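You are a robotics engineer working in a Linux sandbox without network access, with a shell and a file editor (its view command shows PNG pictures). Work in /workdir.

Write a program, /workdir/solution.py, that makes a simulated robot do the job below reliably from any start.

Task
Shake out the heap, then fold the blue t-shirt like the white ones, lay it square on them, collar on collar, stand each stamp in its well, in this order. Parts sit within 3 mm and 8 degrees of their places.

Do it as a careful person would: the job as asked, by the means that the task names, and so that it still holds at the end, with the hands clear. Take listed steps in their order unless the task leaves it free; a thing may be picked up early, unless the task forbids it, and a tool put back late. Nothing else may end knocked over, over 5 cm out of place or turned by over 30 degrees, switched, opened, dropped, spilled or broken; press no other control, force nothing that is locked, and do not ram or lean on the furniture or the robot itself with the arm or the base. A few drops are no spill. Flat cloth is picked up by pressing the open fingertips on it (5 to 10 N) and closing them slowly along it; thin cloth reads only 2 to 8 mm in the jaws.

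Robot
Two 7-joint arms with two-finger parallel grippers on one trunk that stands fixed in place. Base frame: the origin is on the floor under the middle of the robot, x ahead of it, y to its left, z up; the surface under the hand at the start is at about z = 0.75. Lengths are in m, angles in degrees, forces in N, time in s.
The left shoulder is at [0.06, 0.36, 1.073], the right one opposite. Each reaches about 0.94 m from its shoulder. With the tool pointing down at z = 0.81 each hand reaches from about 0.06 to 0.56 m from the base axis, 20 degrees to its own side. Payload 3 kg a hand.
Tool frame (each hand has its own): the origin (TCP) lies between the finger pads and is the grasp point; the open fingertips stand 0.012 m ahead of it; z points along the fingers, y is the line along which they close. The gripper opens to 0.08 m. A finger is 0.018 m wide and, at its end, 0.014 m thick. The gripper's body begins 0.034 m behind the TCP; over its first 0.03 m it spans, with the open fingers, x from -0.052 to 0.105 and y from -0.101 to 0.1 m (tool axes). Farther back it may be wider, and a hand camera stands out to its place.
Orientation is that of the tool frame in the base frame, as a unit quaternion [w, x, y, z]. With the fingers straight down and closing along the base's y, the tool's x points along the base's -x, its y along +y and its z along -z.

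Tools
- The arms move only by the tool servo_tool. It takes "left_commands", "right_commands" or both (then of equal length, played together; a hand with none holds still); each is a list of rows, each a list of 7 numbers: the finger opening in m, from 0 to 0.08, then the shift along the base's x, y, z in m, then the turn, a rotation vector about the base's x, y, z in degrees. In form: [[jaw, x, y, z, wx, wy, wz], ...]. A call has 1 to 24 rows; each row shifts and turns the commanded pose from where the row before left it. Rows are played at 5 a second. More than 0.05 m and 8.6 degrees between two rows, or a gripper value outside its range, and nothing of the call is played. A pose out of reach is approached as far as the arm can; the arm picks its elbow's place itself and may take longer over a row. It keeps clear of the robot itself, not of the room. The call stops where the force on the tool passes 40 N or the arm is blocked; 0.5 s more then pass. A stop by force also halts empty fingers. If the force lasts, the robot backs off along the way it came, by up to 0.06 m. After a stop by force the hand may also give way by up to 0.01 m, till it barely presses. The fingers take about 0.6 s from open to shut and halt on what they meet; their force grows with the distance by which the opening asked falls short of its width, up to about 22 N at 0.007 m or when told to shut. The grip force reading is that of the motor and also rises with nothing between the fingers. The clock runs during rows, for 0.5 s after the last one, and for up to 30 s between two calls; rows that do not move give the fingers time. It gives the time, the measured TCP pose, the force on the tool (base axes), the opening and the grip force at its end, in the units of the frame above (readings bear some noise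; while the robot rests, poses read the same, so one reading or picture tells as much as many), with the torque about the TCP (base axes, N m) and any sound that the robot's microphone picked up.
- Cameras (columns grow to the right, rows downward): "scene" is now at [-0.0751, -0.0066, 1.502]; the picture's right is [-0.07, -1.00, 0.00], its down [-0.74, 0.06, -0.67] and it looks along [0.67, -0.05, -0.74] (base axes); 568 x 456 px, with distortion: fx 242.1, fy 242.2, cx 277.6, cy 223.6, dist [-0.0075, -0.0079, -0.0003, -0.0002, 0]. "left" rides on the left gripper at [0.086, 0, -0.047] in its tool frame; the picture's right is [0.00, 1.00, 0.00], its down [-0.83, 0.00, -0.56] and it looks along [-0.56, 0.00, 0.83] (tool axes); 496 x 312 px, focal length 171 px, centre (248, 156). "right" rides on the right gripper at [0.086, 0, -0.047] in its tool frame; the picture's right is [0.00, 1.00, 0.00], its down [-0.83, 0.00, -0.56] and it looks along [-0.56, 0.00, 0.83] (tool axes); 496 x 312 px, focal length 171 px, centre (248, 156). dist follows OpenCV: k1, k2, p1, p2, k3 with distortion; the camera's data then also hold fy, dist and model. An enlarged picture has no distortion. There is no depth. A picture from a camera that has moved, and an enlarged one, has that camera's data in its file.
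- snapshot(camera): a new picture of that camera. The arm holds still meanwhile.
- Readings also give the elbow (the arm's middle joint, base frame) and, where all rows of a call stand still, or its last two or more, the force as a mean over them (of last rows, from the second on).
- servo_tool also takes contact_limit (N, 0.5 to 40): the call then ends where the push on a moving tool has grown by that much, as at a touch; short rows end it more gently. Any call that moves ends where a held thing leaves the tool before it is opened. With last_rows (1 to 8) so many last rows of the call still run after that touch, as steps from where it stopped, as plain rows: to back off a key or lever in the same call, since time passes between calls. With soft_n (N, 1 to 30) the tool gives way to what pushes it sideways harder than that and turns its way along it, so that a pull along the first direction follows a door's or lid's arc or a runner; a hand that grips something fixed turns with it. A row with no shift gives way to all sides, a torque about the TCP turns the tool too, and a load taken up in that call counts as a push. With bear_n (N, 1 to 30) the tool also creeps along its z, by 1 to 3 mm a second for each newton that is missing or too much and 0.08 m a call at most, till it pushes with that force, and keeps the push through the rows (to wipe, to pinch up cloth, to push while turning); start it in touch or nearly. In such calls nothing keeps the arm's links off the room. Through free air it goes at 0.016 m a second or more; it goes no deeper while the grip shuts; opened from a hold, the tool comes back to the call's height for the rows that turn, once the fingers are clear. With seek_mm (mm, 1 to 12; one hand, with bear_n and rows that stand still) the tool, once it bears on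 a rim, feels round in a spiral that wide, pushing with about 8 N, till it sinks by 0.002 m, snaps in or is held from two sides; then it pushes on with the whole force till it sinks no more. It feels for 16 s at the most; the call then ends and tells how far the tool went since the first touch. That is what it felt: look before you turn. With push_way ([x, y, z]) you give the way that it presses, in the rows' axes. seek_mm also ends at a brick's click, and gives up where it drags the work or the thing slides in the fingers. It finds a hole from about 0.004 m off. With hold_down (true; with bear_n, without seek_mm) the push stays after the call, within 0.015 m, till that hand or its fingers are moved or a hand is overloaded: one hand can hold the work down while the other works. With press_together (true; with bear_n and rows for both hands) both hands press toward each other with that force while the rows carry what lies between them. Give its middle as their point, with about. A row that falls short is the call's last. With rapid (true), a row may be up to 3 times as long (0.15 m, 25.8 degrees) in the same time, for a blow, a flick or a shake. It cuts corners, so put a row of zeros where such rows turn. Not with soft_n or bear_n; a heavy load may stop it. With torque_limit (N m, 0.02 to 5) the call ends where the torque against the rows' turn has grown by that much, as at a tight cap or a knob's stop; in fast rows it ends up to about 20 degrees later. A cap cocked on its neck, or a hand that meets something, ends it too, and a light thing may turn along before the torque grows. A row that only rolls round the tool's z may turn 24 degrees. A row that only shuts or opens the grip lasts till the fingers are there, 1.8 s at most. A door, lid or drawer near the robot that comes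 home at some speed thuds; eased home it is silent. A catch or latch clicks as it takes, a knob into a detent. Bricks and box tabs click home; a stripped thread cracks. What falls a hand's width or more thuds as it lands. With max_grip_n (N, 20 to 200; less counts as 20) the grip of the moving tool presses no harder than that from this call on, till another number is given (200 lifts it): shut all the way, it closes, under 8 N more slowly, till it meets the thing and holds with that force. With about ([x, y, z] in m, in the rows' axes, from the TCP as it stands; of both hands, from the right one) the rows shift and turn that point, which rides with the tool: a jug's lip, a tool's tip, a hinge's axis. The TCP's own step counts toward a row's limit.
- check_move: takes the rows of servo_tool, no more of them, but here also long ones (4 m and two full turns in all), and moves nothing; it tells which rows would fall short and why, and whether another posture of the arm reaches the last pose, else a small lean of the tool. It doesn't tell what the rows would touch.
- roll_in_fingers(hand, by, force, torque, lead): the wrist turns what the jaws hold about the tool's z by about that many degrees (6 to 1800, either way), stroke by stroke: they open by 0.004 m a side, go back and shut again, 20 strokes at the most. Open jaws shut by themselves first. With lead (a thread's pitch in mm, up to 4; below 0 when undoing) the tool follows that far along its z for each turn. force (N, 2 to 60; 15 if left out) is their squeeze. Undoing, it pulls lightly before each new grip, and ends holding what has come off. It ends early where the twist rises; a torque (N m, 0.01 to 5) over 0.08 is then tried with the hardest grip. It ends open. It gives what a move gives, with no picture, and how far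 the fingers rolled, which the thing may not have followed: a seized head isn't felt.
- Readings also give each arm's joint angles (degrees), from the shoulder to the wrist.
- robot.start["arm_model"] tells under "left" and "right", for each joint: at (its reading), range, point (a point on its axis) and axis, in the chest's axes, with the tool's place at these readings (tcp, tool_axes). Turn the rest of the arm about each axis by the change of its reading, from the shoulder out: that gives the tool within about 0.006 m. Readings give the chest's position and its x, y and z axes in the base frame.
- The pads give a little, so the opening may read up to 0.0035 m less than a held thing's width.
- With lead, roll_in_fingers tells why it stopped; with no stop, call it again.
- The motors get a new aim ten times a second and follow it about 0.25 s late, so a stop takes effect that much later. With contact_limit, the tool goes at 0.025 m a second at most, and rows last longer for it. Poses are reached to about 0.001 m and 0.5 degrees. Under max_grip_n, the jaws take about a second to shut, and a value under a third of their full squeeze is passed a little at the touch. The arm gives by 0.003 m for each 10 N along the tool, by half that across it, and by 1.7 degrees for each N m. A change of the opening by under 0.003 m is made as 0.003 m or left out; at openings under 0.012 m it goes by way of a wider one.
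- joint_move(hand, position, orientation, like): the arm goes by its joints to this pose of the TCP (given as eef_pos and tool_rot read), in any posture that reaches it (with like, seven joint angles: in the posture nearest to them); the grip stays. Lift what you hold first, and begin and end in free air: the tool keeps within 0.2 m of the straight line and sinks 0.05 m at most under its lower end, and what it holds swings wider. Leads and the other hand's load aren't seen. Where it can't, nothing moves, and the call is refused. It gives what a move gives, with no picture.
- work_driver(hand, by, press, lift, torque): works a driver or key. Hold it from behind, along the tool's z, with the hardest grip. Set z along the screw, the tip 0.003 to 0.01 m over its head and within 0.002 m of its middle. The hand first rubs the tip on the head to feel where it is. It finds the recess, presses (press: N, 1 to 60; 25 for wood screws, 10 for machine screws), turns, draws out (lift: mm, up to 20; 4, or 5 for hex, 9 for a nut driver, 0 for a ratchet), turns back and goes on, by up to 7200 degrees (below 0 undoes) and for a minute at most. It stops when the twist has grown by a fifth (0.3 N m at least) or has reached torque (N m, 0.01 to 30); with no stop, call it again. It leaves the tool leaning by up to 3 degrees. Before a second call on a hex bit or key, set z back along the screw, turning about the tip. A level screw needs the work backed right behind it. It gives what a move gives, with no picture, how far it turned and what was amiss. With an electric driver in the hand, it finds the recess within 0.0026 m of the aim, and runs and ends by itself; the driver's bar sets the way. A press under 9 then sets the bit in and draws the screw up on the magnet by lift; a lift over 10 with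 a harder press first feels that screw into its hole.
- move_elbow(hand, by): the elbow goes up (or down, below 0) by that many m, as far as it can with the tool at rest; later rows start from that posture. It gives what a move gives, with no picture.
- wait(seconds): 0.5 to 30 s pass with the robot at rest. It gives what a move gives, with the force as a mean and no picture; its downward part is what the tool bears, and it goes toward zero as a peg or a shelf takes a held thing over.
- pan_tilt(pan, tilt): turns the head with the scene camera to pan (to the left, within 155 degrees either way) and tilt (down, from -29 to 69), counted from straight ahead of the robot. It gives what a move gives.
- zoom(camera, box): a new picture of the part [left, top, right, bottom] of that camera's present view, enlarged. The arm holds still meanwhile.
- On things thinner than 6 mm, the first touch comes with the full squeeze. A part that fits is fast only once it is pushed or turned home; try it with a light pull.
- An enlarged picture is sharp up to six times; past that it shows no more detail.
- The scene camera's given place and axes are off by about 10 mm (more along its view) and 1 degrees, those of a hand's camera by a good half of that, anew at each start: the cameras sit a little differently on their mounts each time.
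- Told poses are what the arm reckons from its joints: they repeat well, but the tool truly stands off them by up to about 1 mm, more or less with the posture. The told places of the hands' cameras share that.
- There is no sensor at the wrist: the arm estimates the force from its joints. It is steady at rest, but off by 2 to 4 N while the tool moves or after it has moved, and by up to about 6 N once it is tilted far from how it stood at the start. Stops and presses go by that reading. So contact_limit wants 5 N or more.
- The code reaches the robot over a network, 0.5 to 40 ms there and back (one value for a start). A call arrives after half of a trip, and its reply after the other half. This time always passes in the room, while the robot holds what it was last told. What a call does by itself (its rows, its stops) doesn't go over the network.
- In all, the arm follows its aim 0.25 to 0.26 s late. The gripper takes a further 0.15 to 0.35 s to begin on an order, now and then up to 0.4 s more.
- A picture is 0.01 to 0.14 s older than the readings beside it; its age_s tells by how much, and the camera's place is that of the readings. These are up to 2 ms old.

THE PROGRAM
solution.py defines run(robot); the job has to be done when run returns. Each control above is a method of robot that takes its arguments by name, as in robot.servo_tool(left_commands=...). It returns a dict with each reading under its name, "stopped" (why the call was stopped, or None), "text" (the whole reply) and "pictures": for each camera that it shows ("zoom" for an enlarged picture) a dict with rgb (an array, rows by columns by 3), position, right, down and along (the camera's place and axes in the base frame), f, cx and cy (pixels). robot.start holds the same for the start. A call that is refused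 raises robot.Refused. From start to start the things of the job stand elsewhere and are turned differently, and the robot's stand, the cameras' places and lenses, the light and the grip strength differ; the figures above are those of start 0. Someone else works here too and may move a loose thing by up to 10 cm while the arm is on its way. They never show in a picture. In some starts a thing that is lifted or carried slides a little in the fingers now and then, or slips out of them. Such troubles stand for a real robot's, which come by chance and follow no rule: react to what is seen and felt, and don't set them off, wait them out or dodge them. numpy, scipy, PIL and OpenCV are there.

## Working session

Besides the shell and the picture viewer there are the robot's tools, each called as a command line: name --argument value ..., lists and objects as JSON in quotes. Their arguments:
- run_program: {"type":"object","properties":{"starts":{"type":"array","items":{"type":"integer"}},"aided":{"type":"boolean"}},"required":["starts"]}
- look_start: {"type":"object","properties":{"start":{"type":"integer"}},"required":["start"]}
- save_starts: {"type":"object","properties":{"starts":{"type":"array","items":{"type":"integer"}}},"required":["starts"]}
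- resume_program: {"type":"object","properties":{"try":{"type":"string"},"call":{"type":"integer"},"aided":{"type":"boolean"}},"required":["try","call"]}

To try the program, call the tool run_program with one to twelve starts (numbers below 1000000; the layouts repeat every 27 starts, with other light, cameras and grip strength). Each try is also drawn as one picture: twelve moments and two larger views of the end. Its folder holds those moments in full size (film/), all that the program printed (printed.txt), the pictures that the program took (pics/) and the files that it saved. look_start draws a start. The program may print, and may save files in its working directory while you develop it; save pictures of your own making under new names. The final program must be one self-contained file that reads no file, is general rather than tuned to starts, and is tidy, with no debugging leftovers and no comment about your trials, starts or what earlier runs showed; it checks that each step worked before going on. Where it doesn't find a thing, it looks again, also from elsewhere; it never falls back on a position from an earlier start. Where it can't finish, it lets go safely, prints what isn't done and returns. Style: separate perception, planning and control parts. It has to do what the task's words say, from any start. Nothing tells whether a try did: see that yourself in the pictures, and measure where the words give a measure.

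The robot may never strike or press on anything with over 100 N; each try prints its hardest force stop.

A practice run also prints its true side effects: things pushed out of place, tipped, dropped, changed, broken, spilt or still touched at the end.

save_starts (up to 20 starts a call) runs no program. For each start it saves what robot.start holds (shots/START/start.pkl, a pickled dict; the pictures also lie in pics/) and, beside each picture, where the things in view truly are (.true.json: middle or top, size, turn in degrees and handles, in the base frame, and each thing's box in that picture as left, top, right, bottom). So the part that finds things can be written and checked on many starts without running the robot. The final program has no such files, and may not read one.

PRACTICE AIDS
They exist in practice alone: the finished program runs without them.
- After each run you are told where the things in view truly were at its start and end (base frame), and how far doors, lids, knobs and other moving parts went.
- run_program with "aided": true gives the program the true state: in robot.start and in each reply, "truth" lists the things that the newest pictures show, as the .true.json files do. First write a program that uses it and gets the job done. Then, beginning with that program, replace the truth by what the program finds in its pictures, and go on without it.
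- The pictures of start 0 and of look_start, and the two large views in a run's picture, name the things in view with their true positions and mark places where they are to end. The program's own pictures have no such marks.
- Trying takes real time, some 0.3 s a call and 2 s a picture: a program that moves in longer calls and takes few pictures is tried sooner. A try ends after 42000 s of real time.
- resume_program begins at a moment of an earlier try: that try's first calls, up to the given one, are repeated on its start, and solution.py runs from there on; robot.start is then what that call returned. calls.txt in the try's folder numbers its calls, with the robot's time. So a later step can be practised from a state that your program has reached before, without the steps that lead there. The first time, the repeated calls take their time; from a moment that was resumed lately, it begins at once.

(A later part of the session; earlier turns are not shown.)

run_program --starts '[9,14,16,20,5,15,21,25,0,2,24,10]' --aided true

```text
start 9: the program ran to its end; ended at 327 s after 245 calls; force stops 1, the hardest at 40 N; side effects: none; picture: runs/019_start9/film.png
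truly, at the start (base frame, m): blue t-shirt middle [0.645, -0.288, 0.782], its own corners (two of the hem, then the upper outer ends) [[0.73, -0.273, 0.752], [0.654, -0.293, 0.751], [0.597, -0.19, 0.751], [0.702, -0.362, 0.751]], the middle of its top edge [0.556, -0.261, 0.752], 20% lying open; stamp holder middle [0.696, 0.076, 0.768], turned -90.0 degrees; round stamp middle [0.551, -0.078, 0.765], turned 3.0 degrees; square stamp middle [0.47, -0.13, 0.775], turned 107.0 degrees; triangular stamp middle [0.55, 0.075, 0.784], turned -80.0 degrees; hexagonal stamp middle [0.5, 0.015, 0.784], turned 89.0 degrees; oval stamp middle [0.572, 0.144, 0.784], turned 83.0 degrees; stamp board middle [0.626, 0.076, 0.754], turned -90.0 degrees; folded white t-shirt middle [0.613, -0.533, 0.781], turned -68.0 degrees; folded white t-shirt middle [0.615, -0.54, 0.76], turned -71.0 degrees
truly, at the end (base frame, m): blue t-shirt middle [0.55, -0.444, 0.807], its own corners (two of the hem, then the upper outer ends) [[0.567, -0.35, 0.795], [0.596, -0.494, 0.793], [0.617, -0.49, 0.793], [0.581, -0.347, 0.801]], the middle of its top edge [0.682, -0.411, 0.793], 32% lying open; stamp holder middle [0.702, 0.063, 0.768], turned -93.0 degrees; round stamp middle [0.55, 0.242, 0.776], turned -17.0 degrees; square stamp middle [0.69, 0.225, 0.776], turned 121.0 degrees; triangular stamp middle [0.556, 0.069, 0.784], turned -84.0 degrees; hexagonal stamp middle [0.621, 0.226, 0.776], turned 90.0 degrees; oval stamp middle [0.582, 0.137, 0.784], turned 80.0 degrees; folded white t-shirt middle [0.574, -0.441, 0.76], turned -69.0 degrees; stamp board middle [0.632, 0.066, 0.754], turned -93.0 degrees

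start 14: the program ran to its end; ended at 318 s after 229 calls; force stops 0; side effects: none; picture: runs/019_start14/film.png
truly, at the start (base frame, m): blue t-shirt middle [0.695, -0.238, 0.782], its own corners (two of the hem, then the upper outer ends) [[0.78, -0.224, 0.752], [0.704, -0.243, 0.751], [0.647, -0.14, 0.751], [0.752, -0.312, 0.751]], the middle of its top edge [0.605, -0.211, 0.752], 20% lying open; stamp holder middle [0.746, 0.126, 0.768], turned -90.0 degrees; round stamp middle [0.542, 0.042, 0.784], turned -37.0 degrees; square stamp middle [0.657, 0.196, 0.784], turned -7.0 degrees; triangular stamp middle [0.655, -0.026, 0.767], turned 10.0 degrees; hexagonal stamp middle [0.565, 0.21, 0.784], turned 27.0 degrees; oval stamp middle [0.479, 0.12, 0.761], turned 121.0 degrees; stamp board middle [0.676, 0.126, 0.754], turned -90.0 degrees; folded white t-shirt middle [0.714, -0.523, 0.781], turned -61.0 degrees; folded white t-shirt middle [0.716, -0.534, 0.76], turned -63.0 degrees
truly, at the end (base frame, m): blue t-shirt middle [0.72, -0.363, 0.779], its own corners (two of the hem, then the upper outer ends) [[0.628, -0.298, 0.752], [0.696, -0.434, 0.769], [0.714, -0.405, 0.754], [0.688, -0.344, 0.751]], the middle of its top edge [0.753, -0.409, 0.764], 17% lying open; stamp holder middle [0.746, 0.126, 0.768], turned -90.0 degrees; round stamp middle [0.669, 0.275, 0.776], turned -45.0 degrees; square stamp middle [0.657, 0.196, 0.784], turned -7.0 degrees; triangular stamp middle [0.739, 0.296, 0.776], turned -1.0 degrees; hexagonal stamp middle [0.565, 0.21, 0.784], turned 27.0 degrees; oval stamp middle [0.479, 0.12, 0.761], turned 121.0 degrees; folded white t-shirt middle [0.7, -0.534, 0.781], turned -76.0 degrees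; folded white t-shirt middle [0.702, -0.531, 0.76], turned -72.0 degrees

start 16: the program ran to its end; ended at 447 s after 384 calls; force stops 1, the hardest at 86 N; side effects: none; picture: runs/019_start16/film.png
truly, at the start (base frame, m): blue t-shirt middle [0.695, -0.088, 0.782], its own corners (two of the hem, then the upper outer ends) [[0.78, -0.073, 0.752], [0.704, -0.093, 0.751], [0.647, 0.01, 0.751], [0.752, -0.162, 0.751]], the middle of its top edge [0.606, -0.061, 0.752], 20% lying open; stamp holder middle [0.659, 0.39, 0.766], turned 90.0 degrees; round stamp middle [0.538, 0.184, 0.784], turned 92.0 degrees; square stamp middle [0.609, 0.272, 0.784], turned 3.0 degrees; triangular stamp middle [0.502, 0.306, 0.775], turned 88.0 degrees; hexagonal stamp middle [0.56, 0.367, 0.784], turned 76.0 degrees; oval stamp middle [0.671, 0.149, 0.762], turned -121.0 degrees; stamp board middle [0.676, 0.276, 0.754], turned -90.0 degrees
truly, at the end (base frame, m): blue t-shirt middle [0.649, -0.456, 0.796], its own corners (two of the hem, then the upper outer ends) [[0.633, -0.375, 0.769], [0.706, -0.561, 0.753], [0.706, -0.471, 0.8], [0.668, -0.358, 0.79]], the middle of its top edge [0.791, -0.432, 0.778], 40% lying open; stamp holder middle [0.651, 0.382, 0.766], turned 84.0 degrees; round stamp middle [-0.063, 0.219, 0.061], turned -63.0 degrees; square stamp middle [0.877, 0.438, 0.776], turned 0.0 degrees; triangular stamp middle [0.492, 0.298, 0.776], turned 96.0 degrees; hexagonal stamp middle [0.552, 0.397, 0.764], turned -133.0 degrees; oval stamp middle [0.711, 0.043, 0.762], turned 80.0 degrees; folded white t-shirt middle [0.672, -0.457, 0.76], turned -72.0 degrees

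start 20: the program ran to its end; ended at 291 s after 215 calls; force stops 0; side effects: none; picture: runs/019_start20/film.png
truly, at the start (base frame, m): blue t-shirt middle [0.695, -0.138, 0.782], its own corners (two of the hem, then the upper outer ends) [[0.78, -0.124, 0.752], [0.704, -0.143, 0.751], [0.647, -0.04, 0.751], [0.752, -0.212, 0.751]], the middle of its top edge [0.606, -0.111, 0.752], 20% lying open; stamp holder middle [0.746, 0.226, 0.768], turned -90.0 degrees; round stamp middle [0.639, 0.231, 0.784], turned -114.0 degrees; square stamp middle [0.628, 0.314, 0.784], turned 23.0 degrees; triangular stamp middle [0.565, 0.224, 0.784], turned -115.0 degrees; hexagonal stamp middle [0.624, 0.15, 0.784], turned 23.0 degrees; oval stamp middle [0.564, 0.29, 0.784], turned -30.0 degrees; stamp board middle [0.676, 0.226, 0.754], turned -90.0 degrees; folded white t-shirt middle [0.67, -0.424, 0.781], turned -66.0 degrees; folded white t-shirt middle [0.672, -0.433, 0.76], turned -69.0 degrees
truly, at the end (base frame, m): blue t-shirt middle [0.65, -0.421, 0.804], its own corners (two of the hem, then the upper outer ends) [[0.659, -0.326, 0.771], [0.714, -0.462, 0.797], [0.696, -0.42, 0.806], [0.692, -0.365, 0.793]], the middle of its top edge [0.786, -0.408, 0.793], 34% lying open; stamp holder middle [0.746, 0.226, 0.768], turned -90.0 degrees; round stamp middle [0.639, 0.231, 0.784], turned -114.0 degrees; square stamp middle [0.628, 0.314, 0.784], turned 23.0 degrees; triangular stamp middle [0.565, 0.224, 0.784], turned -115.0 degrees; hexagonal stamp middle [0.671, 0.375, 0.776], turned 30.0 degrees; oval stamp middle [0.564, 0.29, 0.784], turned -30.0 degrees; folded white t-shirt middle [0.675, -0.421, 0.781], turned -66.0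 degrees; folded white t-shirt middle [0.674, -0.423, 0.76], turned -68.0 degrees

start 5: the program ran to its end; ended at 234 s after 194 calls; force stops 0; side effects: none; picture: runs/019_start5/film.png
truly, at the start (base frame, m): blue t-shirt middle [0.647, -0.12, 0.782], its own corners (two of the hem, then the upper outer ends) [[0.562, -0.135, 0.752], [0.638, -0.115, 0.751], [0.695, -0.218, 0.751], [0.59, -0.046, 0.751]], the middle of its top edge [0.736, -0.147, 0.752], 20% lying open; stamp holder middle [0.696, 0.226, 0.768], turned -90.0 degrees; round stamp middle [0.597, 0.07, 0.765], turned -161.0 degrees; square stamp middle [0.584, 0.258, 0.784], turned -70.0 degrees; triangular stamp middle [0.512, 0.152, 0.784], turned 162.0 degrees; hexagonal stamp middle [0.475, 0.224, 0.784], turned 17.0 degrees; oval stamp middle [0.453, 0.308, 0.78], turned 16.0 degrees; stamp board middle [0.626, 0.226, 0.754], turned -90.0 degrees; folded white t-shirt middle [0.63, -0.411, 0.781], turned -114.0 degrees; folded white t-shirt middle [0.624, -0.413, 0.76], turned -117.0 degrees
truly, at the end (base frame, m): blue t-shirt middle [0.613, -0.09, 0.759], its own corners (two of the hem, then the upper outer ends) [[0.829, -0.033, 0.752], [0.808, -0.208, 0.756], [0.511, -0.111, 0.765], [0.527, -0.019, 0.772]], the middle of its top edge [0.415, -0.104, 0.75], 51% lying open; stamp holder middle [0.696, 0.226, 0.768], turned -90.0 degrees; round stamp middle [0.688, 0.391, 0.776], turned 157.0 degrees; square stamp middle [0.584, 0.258, 0.784], turned -70.0 degrees; triangular stamp middle [0.621, 0.371, 0.776], turned 151.0 degrees; hexagonal stamp middle [0.475, 0.224, 0.784], turned 17.0 degrees; oval stamp middle [0.453, 0.308, 0.78], turned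 16.0 degrees; stamp board middle [0.626, 0.226, 0.754], turned -90.0 degrees

start 15: the program ran to its end; ended at 284 s after 220 calls; force stops 0; side effects: none; picture: runs/019_start15/film.png
truly, at the start (base frame, m): blue t-shirt middle [0.547, -0.12, 0.782], its own corners (two of the hem, then the upper outer ends) [[0.462, -0.135, 0.752], [0.538, -0.115, 0.751], [0.595, -0.218, 0.751], [0.49, -0.046, 0.751]], the middle of its top edge [0.636, -0.147, 0.752], 20% lying open; stamp holder middle [0.596, 0.226, 0.768], turned -90.0 degrees; round stamp middle [0.408, 0.164, 0.784], turned -90.0 degrees; square stamp middle [0.492, 0.298, 0.784], turned 147.0 degrees; triangular stamp middle [0.415, 0.224, 0.784], turned -115.0 degrees; hexagonal stamp middle [0.46, 0.137, 0.784], turned -173.0 degrees; oval stamp middle [0.481, 0.203, 0.784], turned -92.0 degrees; stamp board middle [0.526, 0.226, 0.754], turned -90.0 degrees; folded white t-shirt middle [0.571, -0.413, 0.781], turned -112.0 degrees; folded white t-shirt middle [0.565, -0.416, 0.76], turned -115.0 degrees
truly, at the end (base frame, m): blue t-shirt middle [0.569, -0.405, 0.802], its own corners (two of the hem, then the upper outer ends) [[0.615, -0.329, 0.752], [0.572, -0.469, 0.796], [0.595, -0.476, 0.797], [0.653, -0.349, 0.792]], the middle of its top edge [0.683, -0.485, 0.778], 36% lying open; stamp holder middle [0.596, 0.226, 0.768], turned -90.0 degrees; round stamp middle [0.59, 0.375, 0.776], turned -98.0 degrees; square stamp middle [0.492, 0.298, 0.784], turned 147.0 degrees; triangular stamp middle [0.415, 0.224, 0.784], turned -115.0 degrees; hexagonal stamp middle [0.521, 0.376, 0.776], turned -180.0 degrees; oval stamp middle [0.481, 0.203, 0.784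], turned -92.0 degrees; folded white t-shirt middle [0.58, -0.416, 0.781], turned -112.0 degrees; folded white t-shirt middle [0.58, -0.413, 0.76], turned -112.0 degrees; stamp board middle [0.526, 0.226, 0.754], turned -90.0 degrees

start 21: the program ran to its end; ended at 291 s after 242 calls; force stops 0; side effects: printed tee is still touched; picture: runs/019_start21/film.png
truly, at the start (base frame, m): blue t-shirt middle [0.495, -0.238, 0.782], its own corners (two of the hem, then the upper outer ends) [[0.58, -0.223, 0.752], [0.504, -0.243, 0.751], [0.447, -0.14, 0.751], [0.552, -0.312, 0.751]], the middle of its top edge [0.406, -0.211, 0.752], 20% lying open; stamp holder middle [0.546, 0.126, 0.768], turned -90.0 degrees; round stamp middle [0.336, 0.01, 0.779], turned 37.0 degrees; square stamp middle [0.432, 0.192, 0.784], turned 88.0 degrees; triangular stamp middle [0.347, 0.086, 0.784], turned 8.0 degrees; hexagonal stamp middle [0.413, 0.014, 0.78], turned 141.0 degrees; oval stamp middle [0.411, 0.118, 0.784], turned 151.0 degrees; stamp board middle [0.476, 0.126, 0.754], turned -90.0 degrees; folded white t-shirt middle [0.472, -0.611, 0.781], turned -71.0 degrees; folded white t-shirt middle [0.475, -0.616, 0.76], turned -74.0 degrees
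truly, at the end (base frame, m): blue t-shirt middle [0.473, -0.191, 1.179], its own corners (two of the hem, then the upper outer ends) [[0.471, -0.458, 1.212], [0.481, -0.287, 1.047], [0.517, -0.008, 1.151], [0.425, -0.245, 1.031]], the middle of its top edge [0.439, -0.029, 1.154], 22% lying open; stamp holder middle [0.546, 0.126, 0.768], turned -90.0 degrees; round stamp middle [0.54, 0.275, 0.776], turned 28.0 degrees; square stamp middle [0.432, 0.192, 0.784], turned 88.0 degrees; triangular stamp middle [0.468, 0.279, 0.776], turned 0.0 degrees; hexagonal stamp middle [0.611, 0.275, 0.776], turned 150.0 degrees; oval stamp middle [0.411, 0.118, 0.784], turned 151.0 degrees

start 25: the program ran to its end; ended at 262 s after 201 calls; force stops 1, the hardest at 41 N; side effects: printed tee is still touched; picture: runs/019_start25/film.png
truly, at the start (base frame, m): blue t-shirt middle [0.495, -0.288, 0.782], its own corners (two of the hem, then the upper outer ends) [[0.58, -0.273, 0.752], [0.504, -0.293, 0.751], [0.447, -0.19, 0.751], [0.552, -0.362, 0.751]], the middle of its top edge [0.406, -0.261, 0.752], 20% lying open; stamp holder middle [0.546, 0.076, 0.768], turned -90.0 degrees; round stamp middle [0.403, -0.039, 0.775], turned 163.0 degrees; square stamp middle [0.439, 0.17, 0.784], turned -108.0 degrees; triangular stamp middle [0.337, 0.053, 0.784], turned -121.0 degrees; hexagonal stamp middle [0.428, 0.067, 0.784], turned -34.0 degrees; oval stamp middle [0.353, 0.227, 0.762], turned 153.0 degrees; stamp board middle [0.476, 0.076, 0.754], turned -90.0 degrees; folded white t-shirt middle [0.499, -0.591, 0.781], turned -98.0 degrees; folded white t-shirt middle [0.496, -0.604, 0.76], turned -101.0 degrees
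truly, at the end (base frame, m): blue t-shirt middle [0.505, -0.108, 0.819], its own corners (two of the hem, then the upper outer ends) [[0.467, -0.187, 0.752], [0.613, -0.283, 0.76], [0.572, -0.126, 0.758], [0.406, 0.005, 0.897]], the middle of its top edge [0.432, -0.006, 0.861], 30% lying open; stamp holder middle [0.546, 0.076, 0.768], turned -90.0 degrees; round stamp middle [0.541, 0.224, 0.776], turned 166.0 degrees; square stamp middle [0.439, 0.17, 0.784], turned -108.0 degrees; triangular stamp middle [0.337, 0.053, 0.784], turned -121.0 degrees; hexagonal stamp middle [0.428, 0.067, 0.784], turned -34.0 degrees; oval stamp middle [0.353, 0.227, 0.762], turned 153.0 degrees; stamp board middle [0.476, 0.076, 0.754], turned -90.0 degrees; folded white t-shirt middle [0.489, -0.593, 0.781], turned -96.0 degrees; folded white t-shirt middle [0.491, -0.606, 0.76], turned -99.0 degrees

start 0: the program ran to its end; ended at 334 s after 245 calls; force stops 0; side effects: none; picture: runs/019_start0/film.png
truly, at the start (base frame, m): blue t-shirt middle [0.595, -0.238, 0.782], its own corners (two of the hem, then the upper outer ends) [[0.68, -0.224, 0.752], [0.604, -0.243, 0.751], [0.547, -0.14, 0.751], [0.652, -0.312, 0.751]], the middle of its top edge [0.505, -0.211, 0.752], 20% lying open; stamp holder middle [0.646, 0.126, 0.768], turned -90.0 degrees; round stamp middle [0.434, 0.042, 0.784], turned -55.0 degrees; square stamp middle [0.528, 0.112, 0.784], turned 146.0 degrees; triangular stamp middle [0.465, 0.124, 0.784], turned -115.0 degrees; hexagonal stamp middle [0.544, -0.021, 0.764], turned -147.0 degrees; oval stamp middle [0.44, 0.236, 0.775], turned 153.0 degrees; stamp board middle [0.576, 0.126, 0.754], turned -90.0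 degrees; folded white t-shirt middle [0.588, -0.493, 0.781], turned -83.0 degrees; folded white t-shirt middle [0.59, -0.497, 0.76], turned -85.0 degrees
truly, at the end (base frame, m): blue t-shirt middle [0.629, -0.317, 0.77], its own corners (two of the hem, then the upper outer ends) [[0.573, -0.189, 0.752], [0.583, -0.402, 0.768], [0.602, -0.372, 0.76], [0.594, -0.253, 0.755]], the middle of its top edge [0.691, -0.374, 0.752], 24% lying open; stamp holder middle [0.646, 0.126, 0.768], turned -90.0 degrees; round stamp middle [0.572, 0.275, 0.776], turned -61.0 degrees; square stamp middle [0.528, 0.112, 0.784], turned 146.0 degrees; triangular stamp middle [0.465, 0.124, 0.784], turned -115.0 degrees; hexagonal stamp middle [0.643, 0.291, 0.776], turned 118.0 degrees; oval stamp middle [0.44, 0.236, 0.775], turned 153.0 degrees; folded white t-shirt middle [0.566, -0.494, 0.781], turned -103.0 degrees; folded white t-shirt middle [0.563, -0.498, 0.76], turned -103.0 degrees

start 2: the program ran to its end; ended at 293 s after 233 calls; force stops 0; side effects: none; picture: runs/019_start2/film.png
truly, at the start (base frame, m): blue t-shirt middle [0.647, -0.22, 0.782], its own corners (two of the hem, then the upper outer ends) [[0.562, -0.235, 0.752], [0.638, -0.215, 0.751], [0.695, -0.318, 0.751], [0.59, -0.146, 0.751]], the middle of its top edge [0.736, -0.247, 0.752], 20% lying open; stamp holder middle [0.696, 0.126, 0.768], turned -90.0 degrees; round stamp middle [0.496, 0.032, 0.784], turned -129.0 degrees; square stamp middle [0.566, 0.2, 0.784], turned -50.0 degrees; triangular stamp middle [0.515, 0.124, 0.784], turned -115.0 degrees; hexagonal stamp middle [0.571, 0.042, 0.784], turned -41.0 degrees; oval stamp middle [0.476, 0.2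, 0.784], turned -94.0 degrees; stamp board middle [0.626, 0.126, 0.754], turned -90.0 degrees
truly, at the end (base frame, m): blue t-shirt middle [0.678, -0.417, 0.777], its own corners (two of the hem, then the upper outer ends) [[0.613, -0.267, 0.752], [0.585, -0.491, 0.797], [0.617, -0.519, 0.815], [0.644, -0.369, 0.751]], the middle of its top edge [0.702, -0.467, 0.752], 27% lying open; stamp holder middle [0.695, 0.126, 0.768], turned -91.0 degrees; round stamp middle [0.621, 0.274, 0.776], turned -136.0 degrees; square stamp middle [0.565, 0.2, 0.784], turned -48.0 degrees; triangular stamp middle [0.514, 0.122, 0.784], turned -113.0 degrees; hexagonal stamp middle [0.69, 0.276, 0.775], turned -30.0 degrees; oval stamp middle [0.474, 0.198, 0.784], turned -92.0 degrees; folded white t-shirt middle [0.587, -0.586, 0.781], turned -105.0 degrees; folded white t-shirt middle [0.587, -0.59, 0.76], turned -103.0 degrees

start 24: the program ran to its end; ended at 285 s after 224 calls; force stops 1, the hardest at 40 N; side effects: tee pile was pushed out of place; printed tee is still touched; picture: runs/019_start24/film.png
truly, at the start (base frame, m): blue t-shirt middle [0.597, -0.27, 0.782], its own corners (two of the hem, then the upper outer ends) [[0.512, -0.285, 0.752], [0.588, -0.265, 0.751], [0.645, -0.368, 0.751], [0.54, -0.196, 0.751]], the middle of its top edge [0.686, -0.297, 0.752], 20% lying open; stamp holder middle [0.646, 0.076, 0.768], turned -90.0 degrees; round stamp middle [0.403, -0.02, 0.779], turned -20.0 degrees; square stamp middle [0.406, 0.224, 0.763], turned -159.0 degrees; triangular stamp middle [0.403, 0.06, 0.779], turned 103.0 degrees; hexagonal stamp middle [0.496, 0.075, 0.784], turned 40.0 degrees; oval stamp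 middle [0.46, -0.06, 0.762], turned 118.0 degrees; stamp board middle [0.576, 0.076, 0.754], turned -90.0 degrees; folded white t-shirt middle [0.596, -0.62, 0.781], turned -61.0 degrees; folded white t-shirt middle [0.598, -0.632, 0.76], turned -64.0 degrees
truly, at the end (base frame, m): blue t-shirt middle [0.515, -0.487, 0.805], its own corners (two of the hem, then the upper outer ends) [[0.489, -0.4, 0.789], [0.548, -0.557, 0.793], [0.563, -0.537, 0.798], [0.54, -0.396, 0.792]], the middle of its top edge [0.662, -0.481, 0.782], 37% lying open; stamp holder middle [0.639, 0.072, 0.768], turned -89.0 degrees; round stamp middle [0.571, 0.226, 0.776], turned -18.0 degrees; square stamp middle [0.406, 0.224, 0.763], turned -159.0 degrees; triangular stamp middle [0.395, 0.051, 0.779], turned 96.0 degrees; hexagonal stamp middle [0.489, 0.067, 0.784], turned 42.0 degrees; oval stamp middle [0.65, 0.231, 0.776], turned 121.0 degrees; folded white t-shirt middle [0.531, -0.48, 0.76], turned -69.0 degrees

start 10: the program ran to its end; ended at 288 s after 228 calls; force stops 0; side effects: printed tee is still touched; picture: runs/019_start10/film.png
truly, at the start (base frame, m): blue t-shirt middle [0.645, -0.138, 0.782], its own corners (two of the hem, then the upper outer ends) [[0.73, -0.124, 0.752], [0.654, -0.143, 0.751], [0.597, -0.04, 0.751], [0.702, -0.212, 0.751]], the middle of its top edge [0.556, -0.111, 0.752], 20% lying open; stamp holder middle [0.696, 0.226, 0.768], turned -90.0 degrees; round stamp middle [0.481, 0.073, 0.765], turned 177.0 degrees; square stamp middle [0.45, 0.24, 0.779], turned 170.0 degrees; triangular stamp middle [0.515, 0.224, 0.784], turned -115.0 degrees; hexagonal stamp middle [0.607, 0.157, 0.784],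 turned 75.0 degrees; oval stamp middle [0.595, 0.287, 0.784], turned -170.0 degrees; stamp board middle [0.626, 0.226, 0.754], turned -90.0 degrees; folded white t-shirt middle [0.627, -0.434, 0.781], turned -80.0 degrees; folded white t-shirt middle [0.629, -0.436, 0.76], turned -83.0 degrees
truly, at the end (base frame, m): blue t-shirt middle [0.538, -0.11, 1.128], its own corners (two of the hem, then the upper outer ends) [[0.578, 0.093, 1.005], [0.549, 0.11, 1.233], [0.508, -0.178, 1.097], [0.576, -0.212, 0.949]], the middle of its top edge [0.517, -0.298, 1.163], 17% lying open; stamp holder middle [0.696, 0.226, 0.768], turned -90.0 degrees; round stamp middle [0.693, 0.394, 0.776], turned 170.0 degrees; square stamp middle [0.45, 0.24, 0.779], turned 170.0 degrees; triangular stamp middle [0.515, 0.224, 0.784], turned -115.0 degrees; hexagonal stamp middle [0.62, 0.376, 0.776], turned 60.0 degrees; oval stamp middle [0.595, 0.287, 0.784], turned -170.0 degrees
```

```bash
cd /workdir; ls; ls runs 2>/dev/null | tail -15; wc -l src/*; cat dev/build.sh; cat dev/run_all.py; cat dev/lg.py
```

```text
dev
pics
runs
shots
solution.py
src
src_v6
start0
v
016_start9
017_start9
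018_start9
019_start0
019_start10
019_start14
019_start15
019_start16
019_start2
019_start20
019_start21
019_start24
019_start25
019_start5
019_start9
   83 src/a_geom.py
  109 src/b_view.py
   83 src/c1_edges.py
  237 src/c2_stamps.py
   56 src/c3_table.py
  116 src/c4_shirt.py
  124 src/d1_reach.py
   77 src/d2_stamp_plan.py
  230 src/d3_shirt_plan.py
  158 src/e1_arms.py
  134 src/e2_survey.py
  142 src/e3_stamps.py
  293 src/e4_shirt.py
 1842 total
#!/bin/bash
# build.sh MAINFILE : development build with logging
cd /workdir; for f in src/[a-e]*.py dev/devhead.py "$@"; do cat $f; echo; echo; done > solution.py; python -c "exec(open('solution.py').read())"
class Late(Exception): pass
LIMIT=[1e9]
_call=Arms.call
def call(self,name,**k):
    if time.time()-T0>LIMIT[0]: raise Late()
    r=_call(self,name,**k); CLOCK[0]=self.state['time_s']; return r
Arms.call=call
def run(robot):
    try:
        arms=Arms(robot); eyes=Eyes(arms); table=Table(arms,eyes); table.survey(); W=StampWork(table); W.clear_the_way(); LOG('CLEARED')
        U=Unfolding(table); F=Folding(table)
        LIMIT[0]=6000; o=U.lay_open(); LOG('OPEN'); LIMIT[0]=10000
        F.stack(*F.fold_hem(*F.fold_sides(*o))); LOG('STACKED'); arms.park('right'); eyes.see('scene',table.pile.p,0.3)
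    except Exception: LOG(traceback.format_exc()[-700:])
import sys,re
# usage: lg.py RUN sid... [+regex to also drop]
run=sys.argv[1]; drop='press|elbow|holding'; 
for a in sys.argv[2:]:
    if a.startswith('+'): drop+='|'+a[1:]
for s in sys.argv[2:]:
    if s.startswith('+'): continue
    print('==',s); on='CLEARED' not in open(f'runs/{run}_start{s}/log.txt').read(); out=[]
    for l in open(f'runs/{run}_start{s}/log.txt'):
        if 'CLEARED' in l: on=True; continue
        if re.search(r'\d+/\d+   holder ',l): on=False
        if not on or re.search(drop,l): continue
        if not re.match(r'\d+/\d+',l):
            if re.search('Trouble:|Error|Late',l): out.append(l.strip()[-60:])
            continue
        if 'force on the tool changed' in l or 'Traceback' in l: continue
        l=re.sub(r' [qF]=\[[^]]*\]','',l); l=re.sub(r'^(\d+)/\d+ +',r'\1 ',l); l=re.sub(r"[',]",'',l); l=re.sub(r' +',' ',l).replace('0.','.').replace(' .755]',']').replace('[ ','[')
        out.append(l.strip()[:110])
    print(' | '.join(out))
```

```bash
cd /workdir; cat src/a_geom.py src/b_view.py src/c3_table.py src/c4_shirt.py
```

```text
from contextlib import contextmanager, suppress
from dataclasses import dataclass
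from functools import cached_property
from itertools import accumulate, permutations, product

import cv2
import numpy as np
from numpy.polynomial import Polynomial
from scipy import ndimage
from scipy.optimize import least_squares
from scipy.spatial.distance import cdist
from scipy.spatial.transform import Rotation
from scipy.stats import theilslopes

HANDS = ("left", "right")
SIDE = {"left": 1, "right": -1}
SHOULDER = {"left": np.array([0.06, 0.36, 1.073]), "right": np.array([0.06, -0.36, 1.073])}
CAMERA_IN_TOOL = np.array([0.086, 0.0, -0.047])
CAMERA_AXES = np.array([[0.0, 1.0, 0.0], [-0.829, 0.0, -0.559], [-0.559, 0.0, 0.829]]).T
UP = np.array([0.0, 0.0, 1.0])
TABLE = 0.75


def unit(v):
    v = np.asarray(v, float)
    return v / np.maximum(np.linalg.norm(v, axis=-1, keepdims=True), 1e-12)


def turn(vector):
    """Rotation matrix of a rotation vector in degrees."""
    return Rotation.from_rotvec(np.radians(vector)).as_matrix()


def turn_vector(matrix):
    return np.degrees(Rotation.from_matrix(matrix).as_rotvec())


def heading(v):
    return float(np.degrees(np.arctan2(v[1], v[0])))


def direction(angle):
    return np.array([np.cos(np.radians(angle)), np.sin(np.radians(angle))])


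def wrap(angle, period=360.0):
    return (angle + period / 2) % period - period / 2


def at_height(point, z):
    return np.array([point[0], point[1], z], float)


class Pose:
    """A hand's pose: az is the heading of its camera's side, lean raises that side, roll tips it sideways.

    With arrays in its fields it stands for many poses at once."""

    def __init__(self, p, az, lean=0.0, roll=0.0, jaw=0.08):
        self.p, self.az, self.lean, self.roll, self.jaw = np.array(p, float), az, lean, roll, jaw

    @property
    def R(self):
        angles = np.stack(np.broadcast_arrays(self.az, self.roll, -self.lean), axis=-1)
        axes = Rotation.from_euler("ZXY", angles.reshape(-1, 3), degrees=True).as_matrix() * [1, -1, -1]
        return axes.reshape(angles.shape + (3,))

    def but(self, z=None, by=(0, 0, 0), **changes):
        pose = Pose(**{**vars(self), **changes})
        pose.p += by
        if z is not None:
            pose.p[2] = z
        return pose

    def toward(self, other, s):
        mix = lambda a, b: a + (b - a) * s
        return Pose(mix(self.p, other.p), mix(self.az, other.az), mix(self.lean, other.lean),
                    mix(self.roll, other.roll), other.jaw)

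    def fitted(self, p, R):
        """The pose at p with orientation R, its heading counted on from this one's."""
        az, roll, lean = Rotation.from_matrix(R * [1, -1, -1]).as_euler("ZXY", degrees=True)
        return Pose(p, self.az + wrap(az - self.az), -lean, roll, self.jaw)
class View:
    """A picture with its camera; mount is the measured error of the camera's place and axes."""

    def __init__(self, picture, camera, mount=np.zeros(6)):
        self.camera, self.rgb, self.f = camera, picture["rgb"], picture["f"]
        self.centre = np.array([picture["cx"], picture["cy"]], float)
        self.told = (np.array(picture["position"], float),
                     np.array([picture["right"], picture["down"], picture["along"]], float).T)
        self.remount(mount)

    def remount(self, mount):
        position, axes = self.told
        self.position, self.axes = position + axes @ mount[:3], axes @ turn(mount[3:])
        return self

    def pixels(self, points):
        local = (np.asarray(points) - self.position) @ self.axes
        return self.centre + self.f * local[..., :2] / np.maximum(local[..., 2:], 1e-3)

    def rays(self, pixels):
        flat = (np.asarray(pixels, float) - self.centre) / self.f
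        return flat @ self.axes[:, :2].T + self.axes[:, 2]

    def on_plane(self, pixels, point, normal=UP):
        rays = self.rays(pixels)
        return self.position + rays * ((point - self.position) @ normal / (rays @ normal))[..., None]

    def on_level(self, pixels, z):
        return self.on_plane(pixels, z * UP)

    def scale(self, point):
        """Pixels per metre at a point."""
        return self.f / max((point - self.position) @ self.axes[:, 2], 1e-3)

    def clear(self, pixels):
        """Whether pixels lie well inside the picture."""
        return np.all((pixels >= 3) & (pixels <= np.array(self.rgb.shape[1::-1]) - 4), axis=-1)

    @cached_property
    def hsv(self):
        return cv2.cvtColor(cv2.GaussianBlur(self.rgb.astype(np.float32) / 255, (0, 0), 0.8), cv2.COLOR_RGB2HSV)

    @cached_property
    def standing_out(self):
        """Where the colour differs from that of the surroundings."""
        window = int(np.clip(0.07 * self.f / (self.position[2] - TABLE), 5, 201)) | 1
        around = cv2.cvtColor(cv2.medianBlur(self.rgb, window).astype(np.float32) / 255, cv2.COLOR_RGB2HSV)
        return np.hypot((self.hsv[..., 0] - around[..., 0]) / 4, (self.hsv[..., 1] - around[..., 1]) / 0.1) > 1

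    @cached_property
    def slopes(self):
        lab = cv2.cvtColor(self.rgb.astype(np.float32) / 255, cv2.COLOR_RGB2Lab) * np.float32([1.0, 2.0, 1.2])
        lab = cv2.GaussianBlur(lab, (0, 0), 1.0)
        return cv2.Sobel(lab, -1, 1, 0, scale=0.125), cv2.Sobel(lab, -1, 0, 1, scale=0.125)


def sample(image, pixels):
    """Bilinear values of an image at pixel positions of any shape."""
    flat = np.asarray(pixels, np.float32).reshape(-1, 2)
    grid = np.zeros((-(-len(flat) // 256) * 256, 2), np.float32)
    grid[:len(flat)] = flat
    values = cv2.remap(image, grid.reshape(-1, 256, 2), None, cv2.INTER_LINEAR, borderMode=cv2.BORDER_REPLICATE)
    return values.reshape(len(grid), -1)[:len(flat)].reshape(np.shape(pixels)[:-1] + image.shape[2:])


HUES = {"red": (-25, 14), "orange": (15, 36), "yellow": (37, 62), "green": (64, 168), "purple": (243, 330)}
VIVID = {"red": (0.9, 0.9), "orange": (0.4, 0.94), "yellow": (0.375, 0.885), "green": (0.3, 0.35), "purple": (0.25, 0.3)}


def hue_within(view, low, high):
    return (view.hsv[..., 0] - low) % 360 < high - low


def knob_mask(view, colour):
    saturation, value = view.hsv[..., 1], view.hsv[..., 2]
    weight, least = VIVID[colour]
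    vivid = (saturation + weight * value > least) & (value > 0.12) & view.standing_out
    return ndimage.binary_fill_holes(hue_within(view, *HUES[colour]) & vivid).astype(np.uint8)


def blue_mask(view):
    return hue_within(view, 175, 238) & (view.hsv[..., 1] + 0.25 * view.hsv[..., 2] > 0.38) & (view.hsv[..., 2] > 0.08)


def heap_mask(view):
    """Blue cloth together with the folds of it that glare has bleached."""
    bluish = (view.rgb[..., 2] > view.rgb[..., 0]) & (view.hsv[..., 2] > 0.08)
    return ndimage.binary_dilation(ndimage.binary_opening(blue_mask(view)), iterations=15, mask=bluish)


def blobs(view, mask, z, least, most):
    """Middles and outlines, on the level z, of the mask's patches with an area between least and most."""
    found = []
    for contour in cv2.findContours(mask.astype(np.uint8), cv2.RETR_LIST, cv2.CHAIN_APPROX_NONE)[0]:
        if len(contour) < 8 or cv2.contourArea(contour, True) > 0 or view.rays(contour[:, 0])[:, 2].max() > -0.1:
            continue
        outline = view.on_level(contour[:, 0], z)[:, :2]
        moments = cv2.moments(outline.astype(np.float32))
        if least < moments["m00"] < most:
            found.append((np.array([moments["m10"], moments["m01"]]) / moments["m00"], outline))
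    return found


def flat_fit(model, seen):
    """Heading and shift that carry the model's points best onto the seen ones."""
    a, b = (np.asarray(points) @ [1, 1j] for points in (model, seen))
    angle = np.angle(np.vdot(a - a.mean(), b - b.mean()))
    shift = b.mean() - a.mean() * np.exp(1j * angle)
    return np.degrees(angle), np.array([shift.real, shift.imag])
PRINT = {"red": (-0.0115, 0.0481), "green": (-0.0104, 0.0037), "orange": (-0.0144, -0.0427),
         "purple": (-0.0553, 0.0264), "yellow": (-0.0541, -0.0232)}
PILE_TOP, PILE_LENGTH, PILE_WIDTH = TABLE + 0.042, 0.229, 0.189
BOARD = np.array([0.31, 0.19, 0.009])


def table_mask(view):
    return hue_within(view, 28, 62) & (view.hsv[..., 1] + 0.45 * view.hsv[..., 2] > 0.64)


def spot_pile(view):
    """The top of the white pile, its x toward the collar, and the pixels of the five marks printed on it."""
    white = (view.hsv[..., 1] < 0.16) & (view.hsv[..., 2] > 0.45)
    inside = ndimage.binary_fill_holes(ndimage.binary_opening(white)) & (view.hsv[..., 1] > 0.22)
    marks = [[middle for middle, _ in blobs(view, hue_within(view, *HUES[colour]) & inside, PILE_TOP, 0.0003, 0.002)]
             for colour in PRINT]
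    for seen in product(*marks):
        angle, shift = flat_fit(list(PRINT.values()), seen)
        pile = Body(at_height(shift, PILE_TOP), turn(angle * UP))
        if np.abs(pile.world(on_floor(PRINT))[:, :2] - seen).max() < 0.012:
            return pile, view.pixels(np.c_[seen, np.full(5, PILE_TOP)])
    return None


def pile_outline(pile):
    corners = np.c_[ring(4, PILE_LENGTH / 2 ** 0.5, PILE_WIDTH / 2 ** 0.5, 45), np.zeros(4)]
    return pile.world(np.vstack([corners, outline_points(corners, 0.03)[0]]))


def find_table_edge(view, ys):
    """How far ahead the table begins."""
    xs = np.arange(0.15, 0.65, 0.002)
    pixels = view.pixels(np.stack(np.broadcast_arrays(xs[:, None], ys[None], TABLE), axis=-1))
    covered = (table_mask(view) & (view.hsv[..., 2] > 0.3)).astype(np.float32)
    on = ndimage.binary_opening((sample(covered, pixels) * view.clear(pixels)).mean(axis=1) > 0.25, np.ones(8))
    first = np.argmax(on)
    return xs[first] if on.any() and first > 4 and view.clear(pixels[first - 4]).any() else None


def find_board(view, holder, edge):
    """The corner of the dark board that is nearest to the robot on the side of the shirts."""
    def darkening(xs, ys, axis):
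        pixels = view.pixels(np.stack(np.broadcast_arrays(xs[:, None], ys[None], TABLE + 0.005), axis=-1))
        profile = np.median(sample(np.maximum(yellowness, 25), pixels), axis=1 - axis)
        return (xs, ys)[axis][2 + np.argmax(profile[:-4] / profile[4:] * view.clear(pixels).all(axis=1 - axis)[2:-2])]

    yellowness = view.rgb[..., :2].mean(axis=-1, dtype=np.float32) - view.rgb[..., 2]
    side = darkening(np.arange(edge + 0.08, edge + 0.26, 0.004), holder.p[1] + np.arange(-0.35, 0.1, 0.002), 1)
    return np.array([darkening(np.arange(edge + 0.006, max(edge + 0.06, holder.p[0] - 0.09), 0.002), side + np.arange(0.02, 0.15, 0.004), 0), side])


def is_bare(views, point, radius):
    """Whether some view shows nothing but table around a point."""
    spots = at_height(point, TABLE) + np.vstack([np.c_[ring(16, radius * s), np.zeros(16)] for s in (0.3, 0.65, 1)])
    return any(view.clear(view.pixels(spots)).all()
               and sample(table_mask(view).astype(np.float32), view.pixels(spots)).mean() > 0.95 for view in views)
CLOTH = TABLE + 0.005
SHIRT_SIDE = np.array([[0.0, 0.16], [0.275, 0.152], [0.25, 0.2], [0.33, 0.236], [0.39, 0.16], [0.425, 0.06]])
SHIRT = np.vstack([SHIRT_SIDE, [[0.41, 0.0]], SHIRT_SIDE[::-1] * [1, -1]])
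STEP = 0.002


def level_grid(middle, reach, step):
    steps = np.arange(-reach, reach, step)
    return middle + np.stack(np.broadcast_arrays(steps[None], steps[:, None], 0), axis=-1)


def shirt_outline(views, middle, z=CLOTH, reach=0.4, mask=blue_mask):
    """Evenly spaced points round the largest patch near a place that is blue in all views, or None."""
    spots = level_grid(at_height(middle, z), reach, STEP / 2)
    blue = np.ones(spots.shape[:2], bool)
    for view in views:
        pixels = view.pixels(spots)
        blue &= (sample(ndimage.binary_opening(mask(view)).astype(np.float32), pixels) > 0.5) & view.clear(pixels)
    contours = cv2.findContours(blue.astype(np.uint8), cv2.RETR_EXTERNAL, cv2.CHAIN_APPROX_NONE)[0]
    contour = max(contours, key=cv2.contourArea, default=None)
    if contour is None or cv2.contourArea(contour) * (STEP / 2) ** 2 < 0.003:
        return None
    outline = ndimage.gaussian_filter1d(spots[contour[:, 0, 1], contour[:, 0, 0]], 1.5, axis=0, mode="wrap")
    run = np.cumsum(np.linalg.norm(outline - np.roll(outline, 1, axis=0), axis=1))
    return np.transpose([np.interp(np.arange(0, run[-1], STEP), run, values) for values in outline.T])


def depth_inside(outline, points):
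    """How far each point lies inside an outline, seen from above; negative outside."""
    contour = np.float32(outline[:, :2] * 1000)
    return np.array([cv2.pointPolygonTest(contour, (1000 * p[0], 1000 * p[1]), True) for p in points]) / 1000


def corner_at(outline, index):
    """The point at which a corner of the outline is pinched, and the heading from the corner into the cloth."""
    corner = outline[index]
    inward = unit(outline.take(index + np.r_[-14:-7, 8:15], axis=0, mode="wrap").mean(axis=0) - corner)
    if depth_inside(outline, [corner + 0.015 * inward])[0] < 0.002:
        inward = unit(outline.mean(axis=0) - corner)
    return corner + 0.022 * inward, heading(inward)


def cuff_mismatch(outline):
    """For each outline point, how far the shape there is from the upper corner of the left cuff, seen from the back."""
    points, steps = outline[:, :2] @ [1, -1j], np.arange(-36, 15)
    model = STEP * np.where(steps < 0, steps, 1j * steps)
    seen = np.array([np.roll(points, -step) for step in steps])
    model, seen = model - model.mean(), seen - seen.mean(axis=0)
    return np.sqrt(np.mean(np.abs(seen - np.outer(model, np.exp(1j * np.angle(model.conj() @ seen)))) ** 2, axis=0))


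def find_tips(outline, middle):
    """Corners by which the shirt can be picked up; those that are like that cuff and lie far from the middle come first."""
    score = np.linalg.norm(outline - middle, axis=1) - 15 * np.minimum(cuff_mismatch(outline), 0.005)
    peaks = np.nonzero(score == ndimage.maximum_filter1d(score, 25, mode="wrap"))[0]
    return [corner_at(outline, i) for i in sorted(peaks, key=lambda i: -score[i])]


def hanging_spots(left, right):
    """A grid of points, row by row downward, in the upright plane under two points."""
    sideways, down = np.arange(-0.3, 0.3, STEP), np.arange(0.09, 0.5, STEP)
    return (left + right) / 2 + sideways[:, None] * unit(left - right) - down[:, None, None] * UP


def hangs_square(view, spots):
    """Whether the shirt hangs with upright sides and a level hem."""
    blue = ndimage.binary_fill_holes(sample(blue_mask(view).astype(np.float32), view.pixels(spots)) > 0.5)
    widths = STEP * np.trim_zeros(ndimage.binary_opening(blue, iterations=3).sum(axis=1), "b")
    LOG("    square", len(widths), widths[:1].round(2), widths[-38:-37].round(2))  #D
    return len(widths) > 80 and widths[-38] > max(0.268, 0.78 * widths[0])


def shows_print(view, spots):
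    """Whether the coloured marks of the shirt's front show within a grid of points."""
    blue = sample(blue_mask(view).astype(np.float32), view.pixels(spots)) > 0.5
    marked = hue_within(view, 70, 168) | hue_within(view, 245, 365)
    marked = sample((marked & (view.hsv[..., 1] > 0.25)).astype(np.float32), view.pixels(spots)) > 0.5
    LOG("    print", (marked & ndimage.binary_closing(blue, iterations=12)).sum())  #D
    return (marked & ndimage.binary_closing(blue, iterations=12)).sum() * STEP ** 2 > 0.0006


def crossings(local, axis, stations):
    """The least and the greatest value of an outline's other coordinate at stations along one axis."""
    distance = np.abs(local[:, axis, None] - stations)
    other = np.where(distance < distance.min(axis=0) + STEP, local[:, 1 - axis, None], np.nan)
    return np.nanmin(other, axis=0), np.nanmax(other, axis=0)


def fit_panel(outline, frame, length, edges):
    """The frame at the near end of cloth whose sides run straight for a length.

    edges tells for one side (1: left, -1: right) or both how far from the frame's axis it lies at a station."""
    for _ in range(3):
        local = frame.local(outline)
        stations = np.linspace(0.04, length, 25)
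        seen = dict(zip((-1, 1), crossings(local, 0, local[:, 0].min() + stations)))
        axis = np.mean([seen[side] - side * edge(stations) for side, edge in edges.items()], axis=0)
        slope, middle = theilslopes(axis, stations, method="joint")[:2]
        end = np.median(crossings(local, 1, np.linspace(seen[-1][0] + 0.02, seen[1][0] - 0.02, 15))[0])
        frame = Body(frame.world([end, middle, 0]), turn(heading([1, slope]) * UP) @ frame.R)
    return frame


def side_edge(outline, frame, side, stations):
    """How far the cloth reaches to one side of the frame's axis at stations along it."""
    return side * crossings(frame.local(outline), 0, stations)[side > 0]


def find_hem(outline):
    """The points at which the left and the right corner of a hem that lies away from the robot are pinched, or None."""
    far = outline[:, 0] > outline[:, 0].max() - 0.14
    left, right = (outline[np.argmax(np.where(far, outline @ [1, side, 0], -np.inf))] for side in (1, -1))
    if 0.27 < np.linalg.norm(left - right) < 0.35 and np.abs(depth_inside(outline, np.linspace(left, right))).max() < 0.02:
        axes = turn((heading(left - right) - 90) * UP)
        return {"left": left - axes @ [0.015, 0.013, 0], "right": right - axes @ [0.015, -0.013, 0]}
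    return None
```

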